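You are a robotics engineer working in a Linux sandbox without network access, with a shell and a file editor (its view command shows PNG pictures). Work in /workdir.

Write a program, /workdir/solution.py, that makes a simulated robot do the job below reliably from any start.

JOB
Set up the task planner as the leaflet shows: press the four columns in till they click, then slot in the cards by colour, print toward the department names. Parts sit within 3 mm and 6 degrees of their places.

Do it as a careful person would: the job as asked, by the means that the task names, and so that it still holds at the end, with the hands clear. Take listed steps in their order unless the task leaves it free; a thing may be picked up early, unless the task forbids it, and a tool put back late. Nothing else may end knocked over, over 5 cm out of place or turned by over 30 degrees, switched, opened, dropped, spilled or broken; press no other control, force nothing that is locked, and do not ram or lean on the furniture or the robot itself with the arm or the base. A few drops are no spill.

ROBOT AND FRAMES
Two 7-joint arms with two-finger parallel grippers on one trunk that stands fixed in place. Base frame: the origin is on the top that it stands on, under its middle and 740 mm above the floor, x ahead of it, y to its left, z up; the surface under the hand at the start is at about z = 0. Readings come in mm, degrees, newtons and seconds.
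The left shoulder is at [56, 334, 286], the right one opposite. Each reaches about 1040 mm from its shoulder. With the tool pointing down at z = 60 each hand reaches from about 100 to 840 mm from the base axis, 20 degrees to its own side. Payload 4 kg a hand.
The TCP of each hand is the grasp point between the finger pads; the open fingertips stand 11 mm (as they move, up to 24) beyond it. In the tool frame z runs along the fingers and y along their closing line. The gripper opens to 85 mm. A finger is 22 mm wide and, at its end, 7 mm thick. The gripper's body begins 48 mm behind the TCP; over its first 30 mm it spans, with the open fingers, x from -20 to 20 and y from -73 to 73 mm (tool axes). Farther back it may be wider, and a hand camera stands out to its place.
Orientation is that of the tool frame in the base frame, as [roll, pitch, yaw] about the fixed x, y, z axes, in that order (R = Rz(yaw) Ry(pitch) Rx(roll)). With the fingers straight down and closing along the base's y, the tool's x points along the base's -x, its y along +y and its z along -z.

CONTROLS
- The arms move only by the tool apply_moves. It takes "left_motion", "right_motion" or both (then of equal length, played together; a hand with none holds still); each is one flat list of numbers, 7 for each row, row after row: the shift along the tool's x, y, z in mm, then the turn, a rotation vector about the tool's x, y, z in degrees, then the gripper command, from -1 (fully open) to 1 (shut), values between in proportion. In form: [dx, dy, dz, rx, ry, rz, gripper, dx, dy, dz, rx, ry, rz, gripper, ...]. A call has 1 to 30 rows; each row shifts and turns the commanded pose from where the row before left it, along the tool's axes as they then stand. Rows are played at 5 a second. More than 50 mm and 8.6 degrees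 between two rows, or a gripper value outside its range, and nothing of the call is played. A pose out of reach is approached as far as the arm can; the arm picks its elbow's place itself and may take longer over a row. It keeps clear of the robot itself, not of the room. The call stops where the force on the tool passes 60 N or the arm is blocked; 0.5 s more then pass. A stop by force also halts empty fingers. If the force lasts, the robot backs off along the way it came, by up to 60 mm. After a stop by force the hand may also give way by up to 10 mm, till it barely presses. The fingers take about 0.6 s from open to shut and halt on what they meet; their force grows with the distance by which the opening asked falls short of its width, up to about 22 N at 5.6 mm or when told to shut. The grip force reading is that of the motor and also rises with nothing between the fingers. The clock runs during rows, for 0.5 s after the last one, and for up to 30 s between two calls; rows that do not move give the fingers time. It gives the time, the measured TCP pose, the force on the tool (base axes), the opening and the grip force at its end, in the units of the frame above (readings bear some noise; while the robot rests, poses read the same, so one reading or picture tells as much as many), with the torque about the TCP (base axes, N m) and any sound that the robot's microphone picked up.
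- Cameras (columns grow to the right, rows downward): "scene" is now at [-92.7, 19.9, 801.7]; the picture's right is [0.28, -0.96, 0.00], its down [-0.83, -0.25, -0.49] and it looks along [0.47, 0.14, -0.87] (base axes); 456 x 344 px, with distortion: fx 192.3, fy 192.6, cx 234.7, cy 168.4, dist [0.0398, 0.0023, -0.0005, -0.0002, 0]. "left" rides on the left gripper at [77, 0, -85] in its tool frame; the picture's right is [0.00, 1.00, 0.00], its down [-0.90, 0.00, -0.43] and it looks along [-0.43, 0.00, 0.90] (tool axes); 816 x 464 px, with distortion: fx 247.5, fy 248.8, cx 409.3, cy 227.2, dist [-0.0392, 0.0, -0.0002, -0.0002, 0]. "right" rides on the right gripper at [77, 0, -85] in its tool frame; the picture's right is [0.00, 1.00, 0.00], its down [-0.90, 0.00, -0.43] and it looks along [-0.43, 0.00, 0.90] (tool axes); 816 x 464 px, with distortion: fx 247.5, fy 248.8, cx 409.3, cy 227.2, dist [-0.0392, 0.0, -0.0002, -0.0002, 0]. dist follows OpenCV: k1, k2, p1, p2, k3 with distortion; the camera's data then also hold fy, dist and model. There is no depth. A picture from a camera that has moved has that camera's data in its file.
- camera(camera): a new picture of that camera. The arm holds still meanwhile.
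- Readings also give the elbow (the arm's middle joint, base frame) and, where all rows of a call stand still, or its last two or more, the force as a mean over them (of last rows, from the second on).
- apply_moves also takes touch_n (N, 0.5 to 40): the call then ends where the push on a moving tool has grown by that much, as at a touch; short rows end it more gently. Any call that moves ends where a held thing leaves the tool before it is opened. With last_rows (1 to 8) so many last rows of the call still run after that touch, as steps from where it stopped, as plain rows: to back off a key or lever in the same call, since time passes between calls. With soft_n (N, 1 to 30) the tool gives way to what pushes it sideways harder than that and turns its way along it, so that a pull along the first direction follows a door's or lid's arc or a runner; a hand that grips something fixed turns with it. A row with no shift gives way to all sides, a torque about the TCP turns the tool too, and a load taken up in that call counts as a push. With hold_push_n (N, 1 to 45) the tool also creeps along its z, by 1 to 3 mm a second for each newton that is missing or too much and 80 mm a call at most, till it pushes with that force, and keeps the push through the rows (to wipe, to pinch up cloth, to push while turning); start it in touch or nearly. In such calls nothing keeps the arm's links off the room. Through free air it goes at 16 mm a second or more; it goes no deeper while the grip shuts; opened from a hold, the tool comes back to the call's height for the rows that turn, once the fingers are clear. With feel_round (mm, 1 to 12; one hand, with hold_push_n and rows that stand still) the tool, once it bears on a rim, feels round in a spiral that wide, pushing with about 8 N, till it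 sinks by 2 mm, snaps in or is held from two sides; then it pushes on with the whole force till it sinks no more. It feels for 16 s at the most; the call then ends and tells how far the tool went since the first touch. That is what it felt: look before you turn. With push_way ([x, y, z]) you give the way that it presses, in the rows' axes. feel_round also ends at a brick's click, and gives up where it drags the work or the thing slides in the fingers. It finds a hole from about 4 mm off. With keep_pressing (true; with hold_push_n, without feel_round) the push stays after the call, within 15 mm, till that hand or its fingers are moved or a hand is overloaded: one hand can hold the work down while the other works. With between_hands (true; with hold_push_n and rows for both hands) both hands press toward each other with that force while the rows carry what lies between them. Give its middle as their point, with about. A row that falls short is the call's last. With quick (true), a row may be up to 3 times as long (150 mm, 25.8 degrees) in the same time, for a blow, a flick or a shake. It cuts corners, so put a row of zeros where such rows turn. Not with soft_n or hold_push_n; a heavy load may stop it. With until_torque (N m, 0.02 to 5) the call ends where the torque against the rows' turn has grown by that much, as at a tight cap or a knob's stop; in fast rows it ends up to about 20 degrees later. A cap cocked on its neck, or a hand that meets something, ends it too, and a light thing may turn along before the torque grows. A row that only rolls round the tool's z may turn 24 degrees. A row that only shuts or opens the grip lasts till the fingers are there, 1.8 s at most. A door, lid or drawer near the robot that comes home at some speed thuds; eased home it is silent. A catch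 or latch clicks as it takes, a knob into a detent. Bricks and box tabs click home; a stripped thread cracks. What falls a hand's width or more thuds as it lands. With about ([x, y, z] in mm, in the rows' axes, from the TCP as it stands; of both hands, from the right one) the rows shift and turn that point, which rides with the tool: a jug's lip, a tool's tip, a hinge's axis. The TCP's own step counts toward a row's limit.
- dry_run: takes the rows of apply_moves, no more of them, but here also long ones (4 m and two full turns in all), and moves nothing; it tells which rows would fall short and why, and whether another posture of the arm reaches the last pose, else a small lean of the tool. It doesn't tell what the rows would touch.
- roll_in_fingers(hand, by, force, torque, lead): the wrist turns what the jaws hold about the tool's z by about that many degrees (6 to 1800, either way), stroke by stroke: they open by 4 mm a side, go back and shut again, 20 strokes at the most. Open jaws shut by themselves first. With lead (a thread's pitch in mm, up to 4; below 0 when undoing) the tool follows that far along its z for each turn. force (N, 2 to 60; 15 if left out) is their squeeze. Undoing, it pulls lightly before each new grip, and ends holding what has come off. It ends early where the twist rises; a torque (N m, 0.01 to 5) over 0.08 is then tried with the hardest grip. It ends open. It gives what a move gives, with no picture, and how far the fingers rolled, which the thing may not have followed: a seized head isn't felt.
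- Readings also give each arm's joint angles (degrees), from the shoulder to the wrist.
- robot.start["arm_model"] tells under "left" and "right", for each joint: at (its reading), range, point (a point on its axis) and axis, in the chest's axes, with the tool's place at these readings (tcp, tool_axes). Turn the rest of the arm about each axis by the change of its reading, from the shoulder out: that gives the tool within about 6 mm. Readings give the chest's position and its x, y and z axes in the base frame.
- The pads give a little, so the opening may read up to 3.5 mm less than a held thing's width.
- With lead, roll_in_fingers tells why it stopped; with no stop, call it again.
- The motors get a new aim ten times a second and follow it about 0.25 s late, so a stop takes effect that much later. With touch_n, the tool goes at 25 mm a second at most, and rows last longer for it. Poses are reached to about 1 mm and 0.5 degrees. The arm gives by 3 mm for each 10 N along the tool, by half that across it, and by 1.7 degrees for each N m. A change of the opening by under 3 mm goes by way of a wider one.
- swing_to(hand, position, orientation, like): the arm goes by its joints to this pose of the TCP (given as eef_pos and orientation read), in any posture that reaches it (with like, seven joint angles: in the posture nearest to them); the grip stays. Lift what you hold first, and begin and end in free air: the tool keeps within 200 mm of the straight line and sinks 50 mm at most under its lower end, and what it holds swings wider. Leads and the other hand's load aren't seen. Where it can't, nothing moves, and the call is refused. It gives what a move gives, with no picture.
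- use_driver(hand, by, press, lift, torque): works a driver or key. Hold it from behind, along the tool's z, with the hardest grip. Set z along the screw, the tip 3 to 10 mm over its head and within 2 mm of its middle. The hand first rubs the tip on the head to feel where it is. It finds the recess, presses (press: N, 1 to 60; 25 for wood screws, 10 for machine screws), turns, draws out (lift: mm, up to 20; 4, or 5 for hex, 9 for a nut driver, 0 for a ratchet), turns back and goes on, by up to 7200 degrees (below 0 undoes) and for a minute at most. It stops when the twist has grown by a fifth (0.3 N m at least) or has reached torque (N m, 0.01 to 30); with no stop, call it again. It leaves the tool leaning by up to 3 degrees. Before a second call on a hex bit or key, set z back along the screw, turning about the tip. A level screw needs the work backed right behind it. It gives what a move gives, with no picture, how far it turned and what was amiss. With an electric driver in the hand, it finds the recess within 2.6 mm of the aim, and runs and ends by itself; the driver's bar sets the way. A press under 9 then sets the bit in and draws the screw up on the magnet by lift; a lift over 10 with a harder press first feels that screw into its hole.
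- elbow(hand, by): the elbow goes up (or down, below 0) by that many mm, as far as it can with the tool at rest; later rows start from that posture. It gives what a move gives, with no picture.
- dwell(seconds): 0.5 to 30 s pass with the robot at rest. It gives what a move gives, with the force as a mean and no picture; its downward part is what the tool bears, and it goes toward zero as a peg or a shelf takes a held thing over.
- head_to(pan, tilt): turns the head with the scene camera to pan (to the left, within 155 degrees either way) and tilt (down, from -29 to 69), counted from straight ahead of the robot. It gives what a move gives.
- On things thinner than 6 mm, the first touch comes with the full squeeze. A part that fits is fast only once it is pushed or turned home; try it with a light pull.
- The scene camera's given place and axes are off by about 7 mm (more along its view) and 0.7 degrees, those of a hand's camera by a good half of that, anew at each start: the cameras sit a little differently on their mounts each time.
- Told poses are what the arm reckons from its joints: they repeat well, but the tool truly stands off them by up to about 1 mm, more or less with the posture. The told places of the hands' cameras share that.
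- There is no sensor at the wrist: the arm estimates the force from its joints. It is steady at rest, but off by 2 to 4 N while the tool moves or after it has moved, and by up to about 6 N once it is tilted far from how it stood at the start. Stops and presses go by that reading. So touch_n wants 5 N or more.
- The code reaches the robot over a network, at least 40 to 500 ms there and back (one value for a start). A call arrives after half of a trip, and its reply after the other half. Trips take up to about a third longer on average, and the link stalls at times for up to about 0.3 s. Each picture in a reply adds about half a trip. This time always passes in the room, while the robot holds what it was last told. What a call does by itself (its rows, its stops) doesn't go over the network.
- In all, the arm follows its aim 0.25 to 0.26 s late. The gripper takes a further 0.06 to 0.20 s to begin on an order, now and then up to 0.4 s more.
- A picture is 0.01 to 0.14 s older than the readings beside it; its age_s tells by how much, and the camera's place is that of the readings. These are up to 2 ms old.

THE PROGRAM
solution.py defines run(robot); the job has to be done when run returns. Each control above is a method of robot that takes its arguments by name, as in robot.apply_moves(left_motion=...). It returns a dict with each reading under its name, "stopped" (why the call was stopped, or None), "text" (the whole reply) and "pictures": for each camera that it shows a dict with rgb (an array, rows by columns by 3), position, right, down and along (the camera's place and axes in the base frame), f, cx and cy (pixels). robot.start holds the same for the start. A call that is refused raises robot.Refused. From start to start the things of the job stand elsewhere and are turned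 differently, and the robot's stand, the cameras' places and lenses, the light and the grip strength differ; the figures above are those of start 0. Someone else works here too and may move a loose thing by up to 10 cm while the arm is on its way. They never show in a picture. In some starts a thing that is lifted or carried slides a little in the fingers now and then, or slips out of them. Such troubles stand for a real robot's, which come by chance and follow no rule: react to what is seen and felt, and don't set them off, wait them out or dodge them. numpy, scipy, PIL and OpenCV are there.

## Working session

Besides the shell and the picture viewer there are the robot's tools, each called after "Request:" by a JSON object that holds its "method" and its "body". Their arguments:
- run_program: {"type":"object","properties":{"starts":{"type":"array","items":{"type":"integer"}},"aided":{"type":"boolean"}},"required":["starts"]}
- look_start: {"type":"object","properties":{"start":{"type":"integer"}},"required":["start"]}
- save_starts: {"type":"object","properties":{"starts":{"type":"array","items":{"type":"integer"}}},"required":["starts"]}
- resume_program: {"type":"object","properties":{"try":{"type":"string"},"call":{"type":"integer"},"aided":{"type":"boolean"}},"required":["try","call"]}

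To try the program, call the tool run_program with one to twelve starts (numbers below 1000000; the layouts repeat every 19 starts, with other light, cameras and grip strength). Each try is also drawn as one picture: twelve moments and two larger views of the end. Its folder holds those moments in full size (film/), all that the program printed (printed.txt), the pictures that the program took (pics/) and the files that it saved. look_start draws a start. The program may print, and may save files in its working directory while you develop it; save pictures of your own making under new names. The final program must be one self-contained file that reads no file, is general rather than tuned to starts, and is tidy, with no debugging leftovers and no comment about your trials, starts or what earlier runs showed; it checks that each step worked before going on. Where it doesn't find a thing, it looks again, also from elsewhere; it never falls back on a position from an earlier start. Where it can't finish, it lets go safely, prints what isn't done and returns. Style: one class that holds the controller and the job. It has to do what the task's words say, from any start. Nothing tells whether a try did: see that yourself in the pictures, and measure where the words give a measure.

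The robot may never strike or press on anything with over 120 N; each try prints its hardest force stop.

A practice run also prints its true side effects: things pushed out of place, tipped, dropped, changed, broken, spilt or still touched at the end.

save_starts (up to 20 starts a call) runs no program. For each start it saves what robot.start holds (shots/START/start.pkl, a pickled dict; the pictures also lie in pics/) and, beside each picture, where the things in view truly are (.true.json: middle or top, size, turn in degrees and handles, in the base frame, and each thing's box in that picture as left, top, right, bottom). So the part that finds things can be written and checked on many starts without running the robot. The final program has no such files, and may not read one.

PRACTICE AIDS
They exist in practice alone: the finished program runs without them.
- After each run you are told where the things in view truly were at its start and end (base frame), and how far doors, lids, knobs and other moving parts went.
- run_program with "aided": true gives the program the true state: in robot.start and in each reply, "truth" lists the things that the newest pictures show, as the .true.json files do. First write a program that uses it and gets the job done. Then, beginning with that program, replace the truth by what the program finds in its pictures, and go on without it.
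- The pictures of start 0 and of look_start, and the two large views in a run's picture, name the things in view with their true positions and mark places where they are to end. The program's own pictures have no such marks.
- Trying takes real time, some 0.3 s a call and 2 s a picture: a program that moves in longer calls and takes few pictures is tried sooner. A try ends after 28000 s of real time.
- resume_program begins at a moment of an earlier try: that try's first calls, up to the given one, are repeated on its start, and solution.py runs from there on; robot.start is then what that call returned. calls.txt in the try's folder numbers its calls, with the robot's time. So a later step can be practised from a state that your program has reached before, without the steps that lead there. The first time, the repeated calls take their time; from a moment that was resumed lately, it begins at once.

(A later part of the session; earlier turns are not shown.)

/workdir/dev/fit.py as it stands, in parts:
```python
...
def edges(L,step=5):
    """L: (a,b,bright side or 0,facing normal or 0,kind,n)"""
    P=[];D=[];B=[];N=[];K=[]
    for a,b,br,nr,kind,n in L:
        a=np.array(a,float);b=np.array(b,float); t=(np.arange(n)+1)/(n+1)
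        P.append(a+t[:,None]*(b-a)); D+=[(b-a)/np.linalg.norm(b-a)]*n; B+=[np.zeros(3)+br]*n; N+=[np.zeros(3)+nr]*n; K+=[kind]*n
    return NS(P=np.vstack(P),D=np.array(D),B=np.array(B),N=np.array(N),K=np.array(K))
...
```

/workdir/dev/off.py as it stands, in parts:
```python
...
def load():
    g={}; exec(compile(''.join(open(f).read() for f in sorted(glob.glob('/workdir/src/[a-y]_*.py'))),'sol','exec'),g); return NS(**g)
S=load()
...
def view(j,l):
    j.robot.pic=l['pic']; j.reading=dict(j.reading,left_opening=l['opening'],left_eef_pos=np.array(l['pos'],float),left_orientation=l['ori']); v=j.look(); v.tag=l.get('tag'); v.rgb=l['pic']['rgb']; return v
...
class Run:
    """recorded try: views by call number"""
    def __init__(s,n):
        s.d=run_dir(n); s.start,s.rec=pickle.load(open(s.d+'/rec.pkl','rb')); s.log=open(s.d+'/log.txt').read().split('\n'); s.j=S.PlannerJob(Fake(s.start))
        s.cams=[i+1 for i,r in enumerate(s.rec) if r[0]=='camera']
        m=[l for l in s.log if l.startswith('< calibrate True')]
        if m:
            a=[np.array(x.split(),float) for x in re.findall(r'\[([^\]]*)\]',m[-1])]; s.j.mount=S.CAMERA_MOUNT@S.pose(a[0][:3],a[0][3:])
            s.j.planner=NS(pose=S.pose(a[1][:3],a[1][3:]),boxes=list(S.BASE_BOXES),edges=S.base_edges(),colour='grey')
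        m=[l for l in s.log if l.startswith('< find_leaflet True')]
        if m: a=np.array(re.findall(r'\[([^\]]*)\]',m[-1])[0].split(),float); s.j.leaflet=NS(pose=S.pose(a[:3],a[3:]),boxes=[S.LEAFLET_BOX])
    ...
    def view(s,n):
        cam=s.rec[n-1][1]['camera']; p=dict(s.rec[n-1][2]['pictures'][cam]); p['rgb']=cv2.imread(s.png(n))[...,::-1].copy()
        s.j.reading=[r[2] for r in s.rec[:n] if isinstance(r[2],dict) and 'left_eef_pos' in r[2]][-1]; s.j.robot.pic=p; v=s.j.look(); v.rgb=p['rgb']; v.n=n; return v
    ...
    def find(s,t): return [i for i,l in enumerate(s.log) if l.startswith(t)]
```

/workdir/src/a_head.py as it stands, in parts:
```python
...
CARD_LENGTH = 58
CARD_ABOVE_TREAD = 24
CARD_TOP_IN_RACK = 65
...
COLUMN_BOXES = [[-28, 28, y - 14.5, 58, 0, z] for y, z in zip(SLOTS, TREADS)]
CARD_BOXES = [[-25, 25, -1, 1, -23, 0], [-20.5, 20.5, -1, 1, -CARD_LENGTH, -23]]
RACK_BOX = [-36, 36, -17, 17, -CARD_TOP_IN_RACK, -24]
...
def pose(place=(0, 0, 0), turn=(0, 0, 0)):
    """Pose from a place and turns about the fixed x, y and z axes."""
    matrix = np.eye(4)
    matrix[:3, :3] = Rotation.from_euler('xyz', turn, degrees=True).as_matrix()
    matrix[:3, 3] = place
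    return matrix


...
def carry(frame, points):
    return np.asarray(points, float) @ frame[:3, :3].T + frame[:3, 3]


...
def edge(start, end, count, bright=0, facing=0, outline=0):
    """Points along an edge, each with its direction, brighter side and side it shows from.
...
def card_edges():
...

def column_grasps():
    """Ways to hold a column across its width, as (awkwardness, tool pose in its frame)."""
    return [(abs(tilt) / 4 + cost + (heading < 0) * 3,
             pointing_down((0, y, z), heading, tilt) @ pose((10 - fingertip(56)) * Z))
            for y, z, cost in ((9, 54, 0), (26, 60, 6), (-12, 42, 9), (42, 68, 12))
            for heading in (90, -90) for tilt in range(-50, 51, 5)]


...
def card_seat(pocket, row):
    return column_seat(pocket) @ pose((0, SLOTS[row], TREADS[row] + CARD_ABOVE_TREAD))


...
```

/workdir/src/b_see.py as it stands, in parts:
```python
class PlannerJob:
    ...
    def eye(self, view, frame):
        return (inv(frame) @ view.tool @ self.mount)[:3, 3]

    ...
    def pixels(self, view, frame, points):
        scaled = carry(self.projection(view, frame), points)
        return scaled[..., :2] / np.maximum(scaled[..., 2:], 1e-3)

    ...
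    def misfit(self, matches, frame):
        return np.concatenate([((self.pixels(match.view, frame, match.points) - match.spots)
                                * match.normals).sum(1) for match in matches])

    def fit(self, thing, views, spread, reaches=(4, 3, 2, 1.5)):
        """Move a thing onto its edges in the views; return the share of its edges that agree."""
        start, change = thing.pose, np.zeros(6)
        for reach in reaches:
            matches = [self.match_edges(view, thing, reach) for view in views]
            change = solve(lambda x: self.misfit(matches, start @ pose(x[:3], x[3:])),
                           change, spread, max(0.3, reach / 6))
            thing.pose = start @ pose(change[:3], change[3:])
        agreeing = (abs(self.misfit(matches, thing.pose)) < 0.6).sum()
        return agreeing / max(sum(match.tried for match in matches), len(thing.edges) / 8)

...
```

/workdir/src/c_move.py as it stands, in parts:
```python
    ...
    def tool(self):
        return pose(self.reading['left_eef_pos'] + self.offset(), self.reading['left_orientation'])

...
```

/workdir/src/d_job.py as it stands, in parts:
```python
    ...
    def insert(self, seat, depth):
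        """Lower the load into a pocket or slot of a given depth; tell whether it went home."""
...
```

```bash
cd /workdir; cat > lg.sh <<'E'
sed -n "$2p" runs/$1*/log.txt | sed 's/STOP stopped in row \([0-9]*\).*/STOP\1/; s/  */ /g; s/\[ /[/g; s/-0\. /0. /g' | grep -v 'camera $' | cut -c1-150
E
sh lg.sh 012 311,326; sh lg.sh 012 357,393; sh lg.sh 012 464,473; sh lg.sh 012 502,516;  sh lg.sh 012 863,925
```

```text
card (0, 3) 2.57 [237.1 -76.1 65.4 0. 0. -95. ] [0. 0. 10.5 180. 0. 0. ]
#179 apply 4 t 393.80 [387.4 97.9 116.8] F [-0.1 -0.5 0.4] o 18.40 
#180 apply 2 t 395.00 [387.3 98.3 159.5] F [0.1 -0.5 0.1] o 18.40 
#181 swing 0 t 397.70 [277. -78.7 166.1] F [0.2 -1.8 0.7] o 18.40 J [55 30 -11 95 6 56 27] 
#182 apply 1 t 398.80 [277.3 -78.4 166.2] F [0.6 -1.6 1.2] o 18.40 
 fit red 0.77 [-0.8 0. 0. 0. 0. -0.3]
#184 apply 6 t 401.60 [237.3 -73.9 107.8] F [-0.1 0. 0.9] o 18.40 
 fit red 0.66 [0. 0.2 0. 0. 0. -0.7]
 fit red 0.75 [0. -0.1 0. 0. 0. -0.1]
#186 apply 4 t 404.00 [237.3 -73.8 97.9] F [0.2 -1.3 0.7] o 18.40 
#187 apply 6 8 t 406.20 [237.9 -73.8 75.7] F [0.5 -0.3 1.2] o 18.40 
#188 apply 4 t 408.20 [237.3 -74.2 75.8] F [1.1 -0.3 0.6] o 2.20 
#189 apply 6 t 410.70 [237.8 -74.5 121.2] F [-0.4 0.2 1.4] o 0.00 STOP6
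< pick False
card (0, 3) 2.57 [238.1 -76.2 65.2 0. 0. -95. ] [0. 0. 10.5 180. 0. 0. ]
#203 apply 4 t 445.80 [337.9 -155.1 197.4] F [-0.2 -0.6 2.1] o 18.00 
#204 swing 0 t 450.70 [278.5 -78.2 165.7] F [1.5 -0.8 0.1] o 18.00 J [54 30 -11 95 6 56 28] 
#205 apply 1 t 451.80 [278.4 -78.3 165.6] F [1.8 -0.8 0.1] o 18.00 
 fit red 0.81 [-0.1 -0.5 0. 0. 0. -0.4]
#207 apply 6 t 454.60 [237.7 -74.4 107.5] F [-0.3 -0.9 0.5] o 18.00 
 fit red 0.72 [-0.4 0.5 0.1 0. 0. 0. ]
 fit red 0.72 [0.7 0. 0.3 0. 0. 0. ]
#209 apply 4 t 457.00 [238. -75.1 98.2] F [0.5 -1. 0.5] o 18.00 
#210 apply 6 8 t 459.00 [237.8 -74.9 75.4] F [0.2 -1.7 0.3] o 18.00 
#211 apply 4 t 460.90 [237.9 -75. 75.9] F [0.6 -1.3 0.3] o 2.20 
#212 apply 6 t 462.90 [238.1 -75.5 120.8] F [-1.5 -1. 0.8] o 2.20 
< pick True
#213 apply 4 t 464.60 [238.9 -75.2 203.8] F [-0.3 -0.8 -0.3] o 2.20 
#214 apply 2 t 465.90 [238. -75.2 238.4] F [0.3 0. -0.3] o 2.20 
#215 swing 0 t 472.10 [381.8 63.7 238.8] F [-0.5 -1.4 -0.2] o 2.20 J [1 30 -59 96 27 70 124] 
#216 apply 2 t 473.30 [382.3 63.5 203.3] F [-1. -0.9 0.3] o 2.20 
#217 apply 1 t 474.40 [382.3 63.8 204. ] F [-1.1 -0.5 0.6] o 2.20 
< look_holding [0. 0. 10.5 180. 0. 0. ]
 fit planner 0.88 [0.1 -0.8 -0.6 0.1 0. 0.1]
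#219 apply 9 10 t 477.80 [381.9 65.5 173.3] F [-0.5 -1. 0.9] o 2.20 
< look_holding [0. 0. 10.5 180. 0. 0. ]
 fit planner 0.84 [0. 0. 0.3 0.1 0. 0. ]
#221 apply 3 t 480.10 [382.1 65.7 169. ] F [0.5 -0.8 0.7] o 2.20 
#222 apply 2 t 481.30 [382.1 65.7 169.1] F [0.2 -1. 1. ] o 2.20 
#223 apply 9 6 t 484.00 [381.8 64.9 155.9] F [-0.8 -1.5 0.6] o 2.20 
#224 apply 8 6 t 486.40 [382. 65. 134.4] F [-1. -0.8 0.4] o 2.20 
#225 apply 10 6 t 489.10 [381.9 64.9 125.8] F [0.1 -1.2 1.5] o 2.20 STOP9
short -1.80 ['snap', 'pop']
< insert True
> release
#226 apply 4 t 490.80 [381.9 64.9 125.8] F [0.3 -1.4 0.7] o 7.90 
#227 apply 6 t 492.80 [382.1 65.3 170.7] F [-1. -0.1 1. ] o 7.90 
card (3, 3) 0.32 [355.9 -227.8 65.5 0. 0. -95.5] [0. 0. 10.5 180. 0. 0. ]
#274 apply 4 t 593.60 [240. 91.6 170.8] F [-0.8 -1.7 1.2] o 18.00 
#275 swing 0 t 599.80 [395.7 -230.5 165.9] F [-0.4 0. 0.5] o 18.00 J [56 55 -10 44 8 81 33] 
#276 apply 1 t 600.90 [395.5 -230.5 166.1] F [-0.4 -0.3 0.7] o 18.00 
 fit green 0.92 [-1.3 -0.8 0. 0. 0. 0.7]
#278 apply 6 t 603.70 [355.5 -225.7 108.1] F [-0.2 -1.2 0.8] o 18.00 
 fit green 0.36 [0.3 0.1 -0.1 0. 0. -0.9]
< pick False
card (3, 3) 0.32 [356.5 -227.4 65.4 0. 0. -94.9] [0. 0. 10.5 180. 0. 0. ]
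#293 apply 4 t 639.70 [342.1 -155.6 198. ] F [0. 0.5 1.6] o 18.00 
#294 swing 0 t 644.90 [396.6 -229.3 166.4] F [-0.9 0.4 -0.5] o 18.00 J [55 55 -10 45 8 80 32] 
#295 apply 1 t 646.00 [396.6 -229.2 166.2] F [-1.1 0.4 -0.8] o 18.00 
 fit green 0.88 [-1.2 -1.6 0. 0. 0. 0.2]
#297 apply 6 t 648.80 [354.9 -224.5 108.2] F [-0.5 -0.2 0.7] o 18.00 
 fit green 0.54 [0.3 0.5 -0.1 0. 0. -1.2]
 fit green 0.53 [-0.4 -0.1 0.1 0. 0. -0.3]
#299 apply 4 t 651.20 [355.4 -224.9 97.8] F [-0.1 0.3 -0.2] o 18.00 
#300 apply 6 8 t 653.20 [355.4 -224.6 75.2] F [-1.2 0.3 1.2] o 18.00 
#301 apply 4 t 655.30 [355.8 -224.6 75.6] F [0.1 0.1 1.3] o 2.20 
#302 apply 6 t 657.80 [355.6 -224.7 121.4] F [-0.4 -0.6 0.5] o 0.00 STOP6
< pick False
card (3, 2) 5.12 [224.1 -215.1 65.1 0. 0. -95.3] [-2.1 0. 11.4 180. -5. 0. ]
#506 apply 4 t 1132.50 [337.9 -118.9 197.7] F [-1.2 -0.9 1.6] o 18.00 
#507 swing 0 t 1137.00 [264.3 -216. 166.4] F [-0.3 -1.3 0.8] o 18.00 J [62 41 -12 74 6 61 22] 
#508 apply 1 t 1138.00 [264.3 -215.8 166.2] F [-0.5 -1.4 0.7] o 18.00 
 fit yellow 1.00 [-2.1 -1.3 0. 0. 0. 0.7]
#510 apply 6 t 1140.80 [223. -209.8 108.1] F [-0.8 -1.2 2.6] o 18.00 
 fit yellow 0.48 [-0.4 -0.3 0.1 0. 0. -1. ]
 fit yellow 0.57 [-0.4 0.1 -0.1 0. 0. -0.2]
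#512 apply 4 t 1143.30 [223.2 -208.3 98.3] F [-1.3 -1.2 1.3] o 18.00 
#513 apply 2 t 1144.50 [223.7 -209.6 98.4] F [-1.3 -1.5 0.4] o 18.00 
#514 apply 6 8 t 1146.60 [222.7 -209.4 76.3] F [-1.5 -1.3 0.2] o 18.00 
#515 apply 4 t 1148.70 [223.1 -209.5 76.2] F [-0.5 -0.9 0.5] o 2.20 
#516 apply 6 t 1150.70 [222.4 -209.9 121.9] F [-1. -1. -0.3] o 2.20 
< pick True
#517 apply 4 t 1152.40 [222.4 -209.1 205. ] F [-0.9 -1. -0.2] o 2.20 
#518 swing 0 t 1159.50 [176.7 132.1 204.5] F [-0.8 -1.6 1.2] o 2.20 J [40 0 -14 128 -4 56 138] 
#519 apply 1 t 1160.60 [176.7 132.1 204.4] F [-0.9 -1.5 0.8] o 2.20 
< look_holding [-2.1 0. 11.4 180. -5. 0. ]
 fit planner 0.89 [-0.1 -0.3 0. 0. 0. 0. ]
#521 apply 11 10 t 1164.50 [176.4 132.8 159.6] F [-1. -0.5 0.5] o 2.20 
< look_holding [-2.1 0. 11.4 180. -5. 0. ]
 fit planner 0.69 [0.2 0.2 0.2 0. 0. -0.1]
#523 apply 3 t 1166.80 [176.5 132.3 154.3] F [-1.4 -1.3 0.5] o 2.20 
#524 apply 2 t 1168.10 [176.2 133.3 154.3] F [-1.3 -1.2 0.3] o 2.20 
#525 apply 9 6 t 1170.00 [175.9 133.3 150. ] F [-1.5 0.1 1.2] o 2.20 STOP5
short 36.40 ['snap', 'snap']
#526 apply 2 t 1171.30 [176.1 132.9 162.1] F [-0.2 -1.5 0.6] o 2.20 
#527 apply 2 t 1172.50 [176.3 133.1 204. ] F [-1.1 -1.2 0.7] o 2.20 
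#528 swing 0 t 1173.90 [176.3 133.1 204. ] F [-1. -1. 1.4] o 2.20 J [39 0 -15 128 -4 55 138] 
#529 apply 1 t 1174.90 [176.3 133.1 204. ] F [-1.2 -1. 1.3] o 2.20 
< look_holding [-2.1 0. 11.4 180. -5. 0. ]
 fit planner 0.86 [-0.6 -0.4 0.1 0. 0. 0. ]
#531 apply 11 10 t 1178.90 [177.2 133.7 159.8] F [-0.6 -1.2 0. ] o 2.20 
< look_holding [-2.1 0. 11.4 180. -5. 0. ]
 fit planner 0.75 [0. 0.2 -0.2 0. 0. 0. ]
#533 apply 3 t 1181.20 [177.4 133.5 155. ] F [-0.1 -1. 0.2] o 2.20 
#534 apply 2 t 1182.40 [177.8 132.5 153.5] F [-0.6 -0.5 0.9] o 2.20 
#535 apply 9 6 t 1185.10 [177.3 132.2 141.7] F [-1.1 -1.5 0.6] o 2.20 
#536 apply 8 6 t 1187.50 [177.2 131.6 119.5] F [2.9 -1.5 2.1] o 2.20 
#537 apply 10 6 t 1189.20 [177.3 131.9 117.7] F [1. -1.7 1.5] o 2.20 STOP4
short 4.40 ['snap', 'snap']
#538 apply 6 t 1191.20 [176.2 132.5 162.4] F [-1.5 -1.5 0. ] o 2.20 
#539 apply 2 t 1192.50 [177.1 132.7 204.8] F [-0.9 -1. 0.6] o 2.20 
#540 swing 0 t 1193.70 [176.9 132.7 204.4] F [-1.5 -1.1 0.4] o 2.20 J [42 0 -12 128 -4 56 138] 
#541 apply 1 t 1194.70 [176.9 132.7 204.4] F [-1.3 -1.1 0.5] o 2.20 
< look_holding [-2.1 0. 11.4 180. -5. 0. ]
 fit planner 0.90 [0.1 -0.1 -0.1 0. 0. 0. ]
#543 apply 12 10 t 1198.80 [177.3 132.7 158.8] F [-1.9 -1.1 0.3] o 2.20 
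< look_holding [-2.1 0. 11.4 180. -5. 0. ]
 fit planner 0.73 [-0.3 0.1 0.2 0. 0. 0. ]
#545 apply 3 t 1201.20 [177.2 132.6 154.3] F [-0.9 -0.9 0.8] o 2.20 
#546 apply 9 6 t 1203.80 [177.4 132.4 142.1] F [-0.7 -2.1 0.7] o 2.20 
#547 apply 8 6 t 1206.30 [177.3 131.8 120.5] F [1. -1.4 3. ] o 2.20 
#548 apply 10 6 t 1207.90 [177.6 132. 117.7] F [0.1 -1.3 2.5] o 2.20 STOP4
short 4.30 ['snap', 'snap']
```

```bash
cd /workdir; cat > t26.py <<'E'
import sys; sys.path.insert(0,'dev')
from off import *
r=Run(12); j=r.j
for i,x in enumerate(r.rec):
    if isinstance(x[2],dict) and x[2].get('stopped') and 'force on the tool changed' not in x[2]['stopped']: print(i+1,x[2]['stopped'])
print(r.rec[188][2]['text'][:900])
print(r.start['truth'][:3])
def tc(name,xy):
    c=min((t for t in r.start['truth'] if 'card' in t['name']),key=lambda t:np.hypot(*(np.array(t['centre'][:2])-xy))); print(c)
    return NS(pose=S.pose((*c['centre'][:2],65),(0,0,c['yaw'])),colour=c['name'].split()[0],boxes=S.CARD_BOXES,width=2,edges=S.card_edges())
ims=[]
for ns,xy in (((277,279),(355,-228)),((509,511),(224,-215))):
    c=tc('',xy); row=[]
    for n in ns:
        v=r.view(n); u=j.pixels(v,c.pose,[(0,0,-10)])[0]; sc=5
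        im=cv2.undistort(v.rgb[...,::-1].copy(),v.lens,np.array(r.rec[n-1][2]['pictures']['left']['dist'])); im=(255*(im/255.)**.6).astype(np.uint8)
        im=cv2.resize(im,None,fx=sc,fy=sc,interpolation=cv2.INTER_CUBIC)
        for p in j.pixels(v,c.pose,c.edges[:,:3]): cv2.circle(im,tuple(np.round((p+.5)*sc-.5).astype(int).tolist()),1,(255,0,255),-1)
        x,y=(u*sc).astype(int); row.append(im[max(y-300,0):y+300,x-250:x+250][::-1,::-1])
    ims+=row
cv2.imwrite('v/a.png',np.hstack(ims))
E
python3 t26.py
```

```text
189 stopped in row 6 (left hand): the held thing left the tool; the commanded pose is now the measured one
302 stopped in row 6 (left hand): the held thing left the tool; the commanded pose is now the measured one
326 stopped in row 6 (left hand): the held thing left the tool; the commanded pose is now the measured one
t: 410.7
left_eef_pos: [237.8, -74.5, 121.2]
left_orientation: [180.0, -0.1, -95.9]
left_contact_force: [-0.4, 0.2, 1.4]
left_torque: [-0.24, 0.07, 0.04]
left_opening: 0.0
left_gripper_force: 18.4
left_joint angles: [59.2, 31.2, -10.0, 102.9, 7.1, 46.4, 23.3]
left_elbow: [175.8, 147.1, 645.9]
right_eef_pos: [238.1, -583.8, 380.3]
right_orientation: [180.0, 0.1, 92.7]
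right_contact_force: [0.4, 0.0, -0.9]
right_torque: [-0.24, 0.03, -0.19]
right_opening: 85.3
right_gripper_force: 0.0
right_joint angles: [-43.8, -0.9, 11.2, 93.9, 0.2, 86.9, 147.7]
right_elbow: [52.0, -330.1, 707.1]
left joints allow a turn about the tool's z of: [200.0, -250.0]
chest position: [-0.0, -0.0, 285.8]
chest axes: [[1.0, 0.0, 0.0], [0.0, 1.0, 0.0], [0.0, 0.0, 1.0]]
head pan, tilt: [16.5, 60.4]
stopped in row 6 (left hand): the held thing left the tool; the commanded pose is now the measured one
[{'name': 'planner base', 'centre': [286.0, 140.0, 8.0], 'size': [296.0, 159.0, 16.0], 'yaw': 170.0, 'tilt': 0, 'foot_top_z': [0.0, 16.0]}, {'name': 'red planner card', 'centre': [296.0, -151.0, 36.0], 'size': [50.0, 2.0, 58.0], 'yaw': -96.0, 'tilt': 0, 'foot_top_z': [7.0, 65.0]}, {'name': 'yellow planner card', 'centre': [224.0, -215.0, 36.0], 'size': [50.0, 2.0, 58.0], 'yaw': -96.0, 'tilt': 0, 'foot_top_z': [7.0, 65.0]}]
{'name': 'green planner card', 'centre': [355.0, -228.0, 36.0], 'size': [50.0, 2.0, 58.0], 'yaw': -96.0, 'tilt': 0, 'foot_top_z': [7.0, 65.0]}
{'name': 'yellow planner card', 'centre': [224.0, -215.0, 36.0], 'size': [50.0, 2.0, 58.0], 'yaw': -96.0, 'tilt': 0, 'foot_top_z': [7.0, 65.0]}
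```

View /workdir/v/a.png

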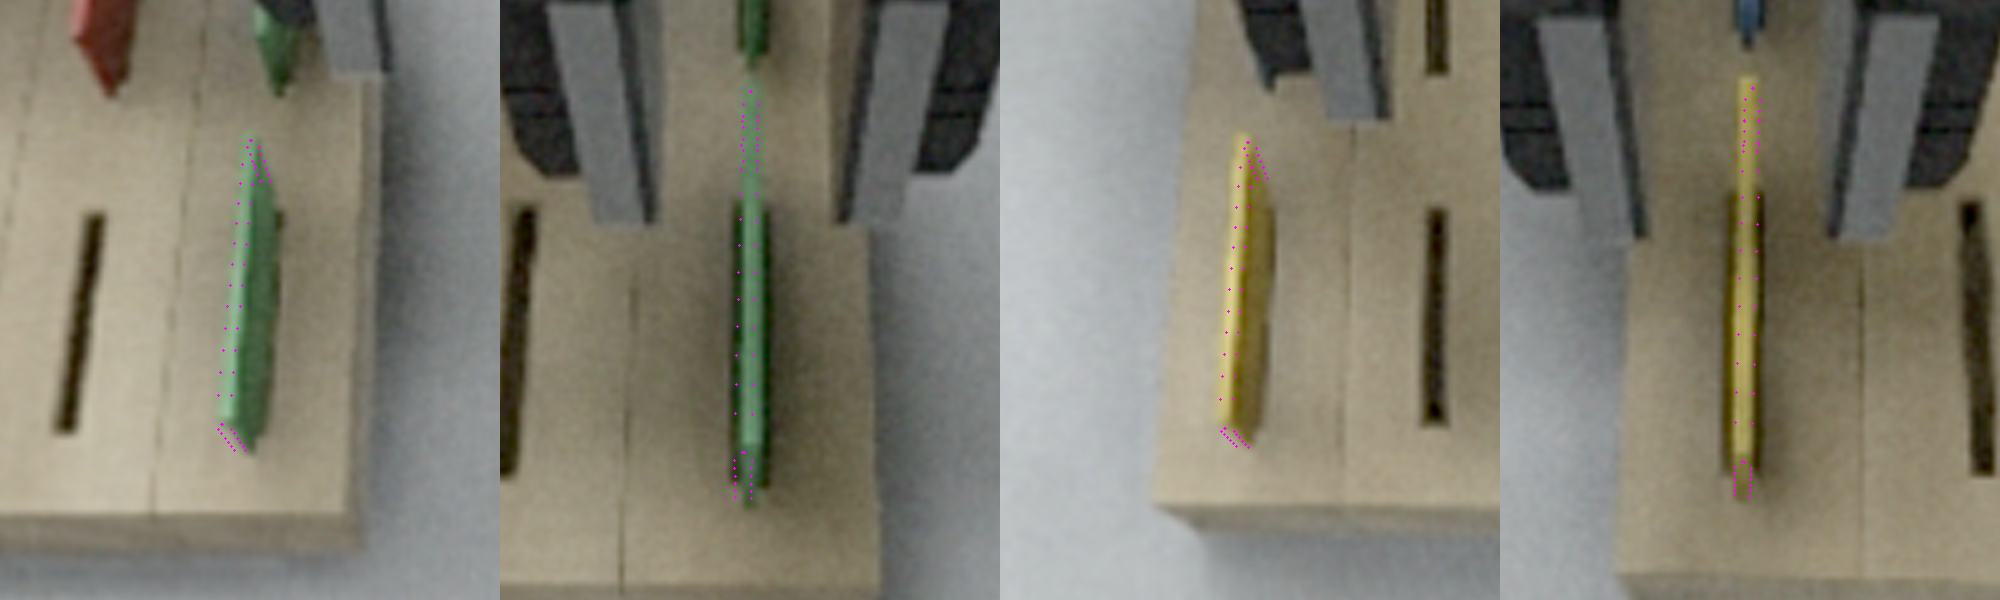

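```bash
cd /workdir; cat > t27.py <<'E'
import sys; sys.path.insert(0,'dev')
from off import *
r=Run(12); j=r.j
ims=[]
L=[i for i in r.find('< look_holding') if i>r.find('card')[0]]
sel=[];last=None
for i in L:
    c=max(k for k in r.find('card') if k<i)
    if c!=last: sel.append((i,c))
    last=c
for i,c in sel[:20]:
    n=int(r.log[i-1].split()[0][1:]); a=np.array(re.findall(r'\[([^\]]*)\]',r.log[i])[0].split(),float); g=S.pose(a[:3],a[3:])
    v=r.view(n); P=v.tool@np.linalg.inv(g); sc=4
    im=cv2.undistort(v.rgb[...,::-1].copy(),v.lens,np.array(r.rec[n-1][2]['pictures']['left']['dist'])); im=(255*(im/255.)**.6).astype(np.uint8)
    im=cv2.resize(im,None,fx=sc,fy=sc,interpolation=cv2.INTER_CUBIC)
    s=np.sign(j.eye(v,P)[0])
    for p in j.pixels(v,P,[(s*x,y,z) for y in (-3,3) for x,z in ((25,0),(25,-23),(20.5,-58),(11,0))]): cv2.circle(im,tuple(np.round((p+.5)*sc-.5).astype(int).tolist()),2,(255,0,255),-1)
    x,y=(j.pixels(v,v.tool,[(0,0,20)])[0]*sc).astype(int); t=im[y-380:y+60,x-90:x+90].copy(); cv2.putText(t,str(n),(3,14),0,.5,(0,255,255)); ims.append(t)
while len(ims)%10: ims.append(ims[0]*0)
cv2.imwrite('v/a.png',np.vstack([np.hstack(ims[k:k+10]) for k in range(0,len(ims),10)]))
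E
python3 t27.py; grep -E "^short|^card" runs/012_start0/log.txt | cut -c1-60 | awk '{ if ($1=="card") printf "\n%s%s",$2,$3; else printf " %s",$2}'
```

```text
 0.30 5.70 4.70 5.20 -0.40 -0.50 -1.60
(0,3)
(0,3) -1.80
(1,3) -2.30
(2,3) -1.90
(3,3)
(3,3)
(3,3)
(3,3)
(3,3) -2.30
(0,2) -1.30
(1,2) -0.60
(2,2) -0.10
(3,2)
(3,2) 36.40 4.40 4.30 4.00 36.40
(3,2) 30.60 31.30 31.00 30.70 31.30
(3,2) -0.10
(0,1) 5.70 5.60 6.20 5.60 5.40
(0,1)
(0,1)
(0,1) -0.80
(1,1) -1.40
(2,1) -1.20
(3,1) -0.20
(0,0) -2.70
(2,0) -2.20
(3,0) -0.90
```

View /workdir/v/a.png

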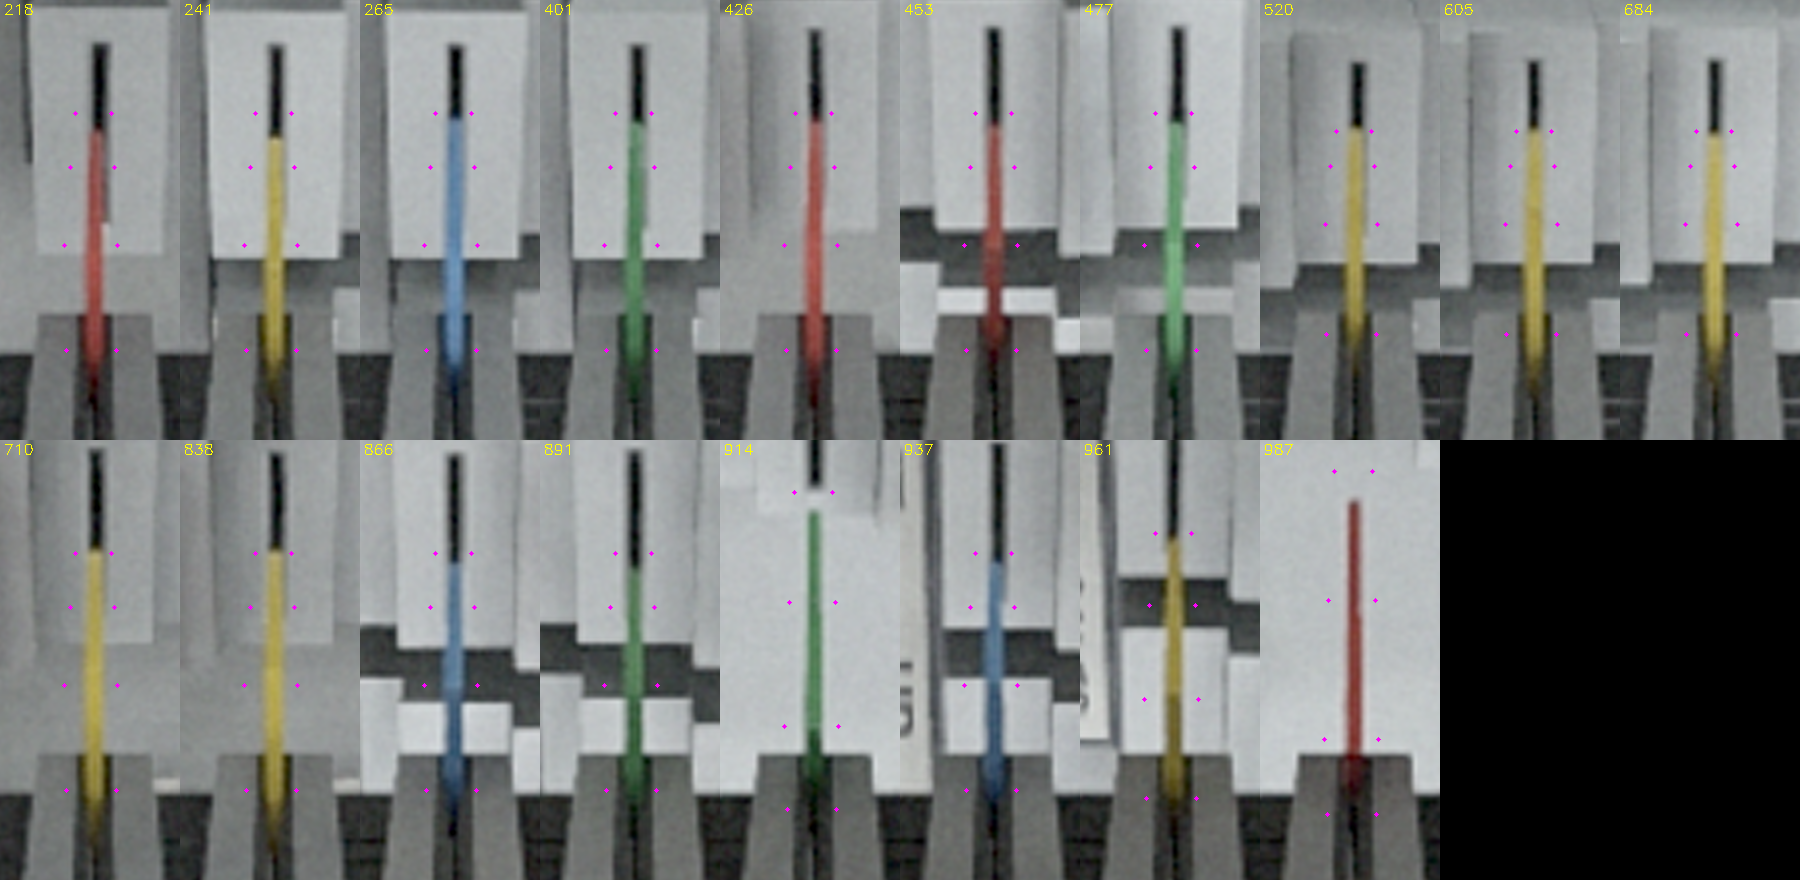

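```bash
cd /workdir; ls runs/008_start0/pics runs/009_start0/pics runs/010_start0/pics | head -120 | tr '\n' ' '; cat up.py; ls runs/012_start0/pics | tail -3; python3 - <<'E'
import pickle
st,rec=pickle.load(open('runs/012_start0/rec.pkl','rb'))
for n in (218,220,520,522):
    print(n,rec[n-1][0],[ (t['name'],t['centre'],t['yaw'],t['tilt']) for t in rec[n-1][2].get('truth',[]) if t['centre'][2]>40][:6])
print(rec[218][2].keys()); print([ (t['name'],t['centre'],t['yaw'],t['tilt']) for t in rec[218][2].get('truth',[]) if t['centre'][2]>40])
E
```

```text
runs/008_start0/pics: 000_left.json 000_left.png 000_right.json 000_right.png 000_scene.json 000_scene.png 003_left.json 003_left.png 049_left.json 049_left.png 054_left.json 054_left.png 056_left.json 056_left.png 060_left.json 060_left.png 062_left.json 062_left.png 065_left.json 065_left.png 079_left.json 079_left.png  runs/009_start0/pics: 066_left.json 066_left.png 075_left.json 075_left.png 078_left.json 078_left.png 084_left.json 084_left.png 086_left.json 086_left.png 088_left.json 088_left.png 091_left.json 091_left.png 094_left.json 094_left.png 099_left.json 099_left.png 102_left.json 102_left.png 107_left.json 107_left.png 110_left.json 110_left.png 112_left.json 112_left.png 114_left.json 114_left.png 118_left.json 118_left.png 123_left.json 123_left.png 126_left.json 126_left.png 131_left.json 131_left.png 133_left.json 133_left.png 135_left.json 135_left.png 138_left.json 138_left.png 141_left.json 141_left.png 146_left.json 146_left.png 149_left.json 149_left.png 154_left.json 154_left.png 156_left.json 156_left.png 158_left.json 158_left.png 160_left.json 160_left.png 162_left.json 162_left.png 166_left.json 166_left.png 170_left.json 170_left.png  runs/010_start0/pics: 000_left.json 000_left.png 000_right.json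 000_right.png 000_scene.json 000_scene.png import cv2,sys,numpy as np
# up.py out scale rot file[:x0,y0,x1,y1] ...
out,sc,rot=sys.argv[1],float(sys.argv[2]),int(sys.argv[3]); ims=[]
cols=int(sys.argv[4])
for a in sys.argv[5:]:
    f,*b=a.split(':'); im=cv2.imread(f)
    if b: x0,y0,x1,y1=map(int,b[0].split(',')); im=im[y0:y1,x0:x1]
    if rot: im=im[::-1,::-1]
    ims.append(cv2.resize(im,None,fx=sc,fy=sc,interpolation=cv2.INTER_CUBIC))
H=max(i.shape[0] for i in ims);W=max(i.shape[1] for i in ims)
ims=[np.pad(i,((0,H-i.shape[0]),(0,W-i.shape[1]),(0,0))) for i in ims]
while len(ims)%cols: ims.append(ims[0]*0)
cv2.imwrite(out,np.vstack([np.hstack(ims[i:i+cols]) for i in range(0,len(ims),cols)]))
992_left.png
994_left.json
994_left.png
218 camera [('red planner card', [383.0, 63.0, 164.0], 170.0, 0)]
220 camera [('red planner card', [383.0, 65.0, 134.0], 170.0, 0)]
520 camera [('red planner card', [387.0, 93.0, 72.0], 170.0, 0), ('yellow planner card', [173.0, 132.0, 160.0], 170.0, 1), ('green planner card', [245.0, 119.0, 72.0], 170.0, 0), ('red planner card', [382.0, 64.0, 86.0], 170.0, 0), ('red planner card', [316.0, 106.0, 72.0], 170.0, 0), ('green planner card', [169.0, 103.0, 86.0], 170.0, 0)]
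522 camera [('red planner card', [387.0, 93.0, 72.0], 170.0, 0), ('yellow planner card', [173.0, 133.0, 115.0], 170.0, 1), ('green planner card', [245.0, 119.0, 72.0], 170.0, 0), ('red planner card', [382.0, 64.0, 86.0], 170.0, 0), ('red planner card', [316.0, 106.0, 72.0], 170.0, 0), ('green planner card', [169.0, 103.0, 86.0], 170.0, 0)]
dict_keys(['stopped', 'text', 't', 'left_eef_pos', 'left_orientation', 'left_contact_force', 'left_mean force', 'left_torque', 'left_opening', 'left_gripper_force', 'left_joint angles', 'left_elbow', 'right_eef_pos', 'right_orientation', 'right_contact_force', 'right_mean force', 'right_torque', 'right_opening', 'right_gripper_force', 'right_joint angles', 'right_elbow', "left joints allow a turn about the tool's z of", 'chest position', 'chest axes', 'head pan, tilt', 'truth', 'pictures'])
[('red planner card', [382.0, 65.0, 134.0], 170.0, 0)]
```

```bash
cd /workdir; python3 - <<'E'
p='src/a_head.py'; s=open(p).read()
s=s.replace("CARD_ABOVE_TREAD = 24","CARD_HEAD = 23")
s=s.replace("CARD_BOXES = [[-25, 25, -1, 1, -23, 0], [-20.5, 20.5, -1, 1, -CARD_LENGTH, -23]]","CARD_BOXES = [[-25, 25, -1, 1, -CARD_HEAD, 0], [-19, 19, -1, 1, -CARD_LENGTH, -CARD_HEAD]]")
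s=s.replace("TREADS[row] + CARD_ABOVE_TREAD","TREADS[row] + CARD_HEAD")
s=s.replace('''def column_grasps():''','''def held_card_edges():
    """The corners and sides of a card as the hand that holds it sees them, end on."""
    edges = []
    for s, (x, _, _, _, low, high) in product((-1, 1), CARD_BOXES):
        edges += [edge((s * x, -0.3, z), (s * x, 0.3, z), 4, s * X, 0, -1) for z in (low, high)]
        edges += [edge((s * x, t, low), (s * x, t, high), 3, -t * Y) for t in (-1, 1)]
    return np.vstack(edges)


def column_grasps():''')
open(p,'w').write(s)
p='src/b_see.py'; s=open(p).read()
s=s.replace("agreeing = (abs(self.misfit(matches, thing.pose)) < 0.6).sum()","agreeing = (abs(self.misfit(matches, thing.pose)) < (0.6 if thing.colour == 'grey' else 1)).sum()")
open(p,'w').write(s)
E
cat > t28.py <<'E'
import sys; sys.path.insert(0,'dev')
from off import *
r=Run(sys.argv[1]); j=r.j
L=[i for i in r.find('< look_holding') if i>r.find('card')[0]]
out=[]
for i in L:
    k=i-1
    while not r.log[k].startswith('#'): k-=1
    n=int(r.log[k].split()[0][1:]); c=max(k for k in r.find('card') if k<i); a=np.array(re.findall(r'\[([^\]]*)\]',r.log[c])[1].split(),float); g=S.pose(a[:3],a[3:])
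    v=r.view(n); P=v.tool@np.linalg.inv(g)
    T=[t for t in r.rec[n-1][2]['truth'] if 'card' in t['name'] and np.linalg.norm(t['centre']-S.carry(P,(0,0,-29)))<12]
    if not T: continue
    t=T[0]; e=S.carry(np.linalg.inv(P),t['centre'])-(0,0,-29)
    card=NS(pose=P,colour=t['name'].split()[0],boxes=S.CARD_BOXES,edges=S.held_card_edges()); j.load=None
    q=j.fit(card,[v],(5,1,.01,.01,.01,.01),(10,5,3,2)); d=(np.linalg.inv(P)@card.pose)[:3,3]; s=np.sign(j.eye(v,P)[0])
    print(n,card.colour[0],'tilt',a[4],'z',round(v.tool[2,3]),'true',e*(s,1,1),t['tilt'],'fit',d[:2]*(s,1),round(q,2)); out.append(np.r_[(d-e)[:2]*(s,1),e[2]])
out=np.array(out); print(out.mean(0),out.std(0))
E
python3 t28.py 12
```

```text
218 r tilt 0.0 z 204 true [-0.8  -0.52 -0.27] 0 fit [-0.39 -0.51] 1.0
220 r tilt 0.0 z 174 true [-1.02 -0.57 -0.05] 0 fit [-0.55 -0.06] 1.0
241 y tilt 0.0 z 204 true [-2.28 -0.75 -0.03] 0 fit [-1.68 -0.37] 1.0
243 y tilt 0.0 z 174 true [-1.85 -0.68  0.05] 0 fit [-1.62 -0.18] 1.0
265 b tilt 0.0 z 204 true [ 1.34 -0.79 -0.33] 1 fit [ 1.93 -0.28] 1.0
267 b tilt 0.0 z 174 true [ 0.82 -0.71 -0.78] 0 fit [ 2.2  -0.13] 1.0
401 g tilt 0.0 z 203 true [ 1.05 -0.28  0.03] 0 fit [ 1.37 -0.31] 1.0
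403 g tilt 0.0 z 174 true [ 1.13 -0.17  0.33] 0 fit [ 1.46 -0.23] 1.0
426 r tilt 0.0 z 204 true [ 1.57 -0.7   0.97] 0 fit [ 1.43 -0.35] 1.0
428 r tilt 0.0 z 158 true [ 0.88 -0.85  0.18] 0 fit [ 1.67 -0.17] 1.0
453 r tilt 0.0 z 203 true [ 0.84 -0.78 -0.65] 0 fit [0.47 0.2 ] 1.0
455 r tilt 0.0 z 159 true [ 0.18 -0.63 -0.77] 0 fit [0.7  0.17] 1.0
477 g tilt 0.0 z 203 true [ 0.66 -0.68 -0.79] 0 fit [ 1.14 -0.25] 0.94
479 g tilt 0.0 z 158 true [ 0.76 -0.7  -0.89] 0 fit [1.24 0.17] 0.62
520 y tilt -5.0 z 204 true [ 1.64 -0.58 -4.02] 1 fit [ 2.92 -0.39] 1.0
522 y tilt -5.0 z 159 true [ 1.49 -1.02 -4.01] 1 fit [ 3.12 -0.14] 1.0
530 y tilt -5.0 z 204 true [ 1.45 -0.59 -4.62] 1 fit [ 2.94 -0.3 ] 1.0
532 y tilt -5.0 z 160 true [ 1.42 -0.11 -4.3 ] 1 fit [ 3.08 -0.19] 0.62
542 y tilt -5.0 z 204 true [ 1.11 -1.11 -4.1 ] 1 fit [ 2.93 -0.23] 1.0
544 y tilt -5.0 z 159 true [ 1.41 -1.1  -4.6 ] 1 fit [3.04 0.01] 0.62
553 y tilt -5.0 z 204 true [ 0.99 -0.64 -4.48] 1 fit [ 2.87 -0.14] 1.0
555 y tilt -5.0 z 159 true [ 1.23 -1.11 -4.81] 1 fit [ 3.1  -0.01] 0.62
565 y tilt -5.0 z 205 true [ 1.66  0.14 -4.28] 2 fit [ 2.68 -0.31] 1.0
567 y tilt -5.0 z 159 true [ 1.73 -0.47 -4.01] 2 fit [ 2.61 -0.08] 1.0
605 y tilt -5.0 z 205 true [ 1.95 -0.78  0.8 ] 1 fit [ 2.62 -0.27] 1.0
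607 y tilt -5.0 z 160 true [ 2.63 -0.68  0.61] 1 fit [2.96 0.01] 0.62
615 y tilt -5.0 z 205 true [ 2.45 -0.78  0.61] 1 fit [ 2.77 -0.27] 1.0
617 y tilt -5.0 z 160 true [ 2.64 -0.41  0.83] 1 fit [ 2.99 -0.11] 1.0
624 y tilt -5.0 z 204 true [ 2.21 -0.58  1.1 ] 1 fit [ 2.77 -0.27] 1.0
626 y tilt -5.0 z 159 true [ 2.65 -0.44  1.13] 1 fit [ 3.02 -0.04] 0.69
634 y tilt -5.0 z 205 true [ 2.56 -0.77  0.61] 1 fit [ 2.85 -0.09] 1.0
636 y tilt -5.0 z 160 true [ 2.98 -0.31  0.41] 1 fit [ 3.08 -0.2 ] 0.81
644 y tilt -5.0 z 205 true [ 2.79 -0.43  0.71] 1 fit [ 2.83 -0.27] 1.0
646 y tilt -5.0 z 160 true [ 2.18 -0.39  0.5 ] 1 fit [3.18 0.13] 0.75
684 y tilt -5.0 z 204 true [ 1.31 -1.01 -0.99] 0 fit [ 1.96 -0.29] 1.0
686 y tilt -5.0 z 159 true [ 1.16 -0.41 -0.77] 0 fit [2.03 0.14] 0.62
710 y tilt 0.0 z 204 true [ 2.67 -1.15  0.84] 0 fit [ 3.25 -0.31] 1.0
712 y tilt 0.0 z 145 true [ 2.3  -0.37 -5.25] 2 fit [ 4.05 -0.09] 0.75
721 y tilt 0.0 z 204 true [ 2.53 -0.17 -6.13] 2 fit [ 3.67 -0.31] 1.0
723 y tilt 0.0 z 145 true [ 2.9  -0.25 -6.16] 2 fit [ 4.05 -0.11] 0.81
732 y tilt 0.0 z 203 true [ 1.49 -0.48 -5.84] 3 fit [ 3.44 -0.32] 1.0
734 y tilt 0.0 z 144 true [ 2.04 -1.11 -4.86] 3 fit [ 3.19 -0.05] 1.0
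744 y tilt 0.0 z 203 true [ 2.32 -0.42 -5.95] 2 fit [ 3.47 -0.31] 1.0
746 y tilt 0.0 z 145 true [ 1.58 -0.28 -5.56] 2 fit [ 3.46 -0.05] 0.81
755 y tilt 0.0 z 203 true [ 1.9  -0.43 -5.55] 3 fit [ 3.18 -0.31] 1.0
757 y tilt 0.0 z 145 true [ 1.16 -0.95 -6.32] 3 fit [ 3.19 -0.26] 1.0
838 y tilt 0.0 z 204 true [ 2.96 -0.3   0.68] 0 fit [ 3.12 -0.34] 1.0
840 y tilt 0.0 z 145 true [ 3.03 -0.49  0.45] 0 fit [ 2.92 -0.32] 1.0
866 b tilt 0.0 z 204 true [ 1.06 -0.08 -0.07] 1 fit [0.69 0.06] 0.81
868 b tilt 0.0 z 145 true [ 0.78 -0.07 -0.15] 1 fit [1.04 0.12] 1.0
891 g tilt 0.0 z 204 true [-0.29 -0.14  0.78] 0 fit [0.02 0.15] 0.81
893 g tilt 0.0 z 145 true [ 0.02 -0.89  0.72] 0 fit [0.62 0.16] 1.0
914 g tilt 15.0 z 206 true [ 0.5  -1.09 -0.85] 0 fit [-2.04  0.21] 1.0
916 g tilt 15.0 z 147 true [ 0.67 -0.55 -0.72] 0 fit [0.03 0.29] 0.94
937 b tilt 0.0 z 204 true [ 1.48 -0.77 -0.06] 0 fit [1.05 0.4 ] 0.69
939 b tilt 0.0 z 132 true [ 1.86 -0.82 -0.26] 0 fit [1.44 0.12] 1.0
961 y tilt 5.0 z 205 true [ 1.84 -0.71  0.77] 0 fit [1.09 0.16] 0.62
963 y tilt 5.0 z 132 true [ 2.03 -0.26  0.57] 0 fit [1.38 0.51] 1.0
987 r tilt 20.0 z 207 true [-0.73 -0.84 -0.51] 0 fit [-4.62  0.23] 1.0
989 r tilt 20.0 z 134 true [-0.83 -0.84 -0.82] 0 fit [-2.8   0.24] 1.0
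[ 0.51  0.5  -1.51] [1.05 0.39 2.47]
```

```bash
cd /workdir; grep -n -B3 "read_leaflet" runs/012_start0/log.txt | cut -c1-120; n=$(grep -B3 "read_leaflet" runs/012_start0/log.txt | grep camera | tail -1 | sed 's/#\([0-9]*\).*/\1/'); python3 up.py v/a.png 3.5 0 1 runs/012_start0/pics/$(printf %03d $n)_left.png:150,0,680,330
```

```text
89-#47 apply 2  t 119.70 [459.4 103.7 230. ] F [-0.6 -0.7  0.7] o 85.30   
90-#48 camera 
91-< find_leaflet True [494.  156.4   0.   60.   -0.  -90. ]
92:< read_leaflet rybg rrgy ybgg b-yr[ WARN:0@0.013] global loadsave.cpp:275 findDecoder imread_('runs/012_start0/pics/048_left.png'): can't open/read file: check file path/integrity
Traceback (most recent call last):
  File "/workdir/up.py", line 7, in <module>
    if b: x0,y0,x1,y1=map(int,b[0].split(',')); im=im[y0:y1,x0:x1]
                                                   ~~^^^^^^^^^^^^^
TypeError: 'NoneType' object is not subscriptable
```

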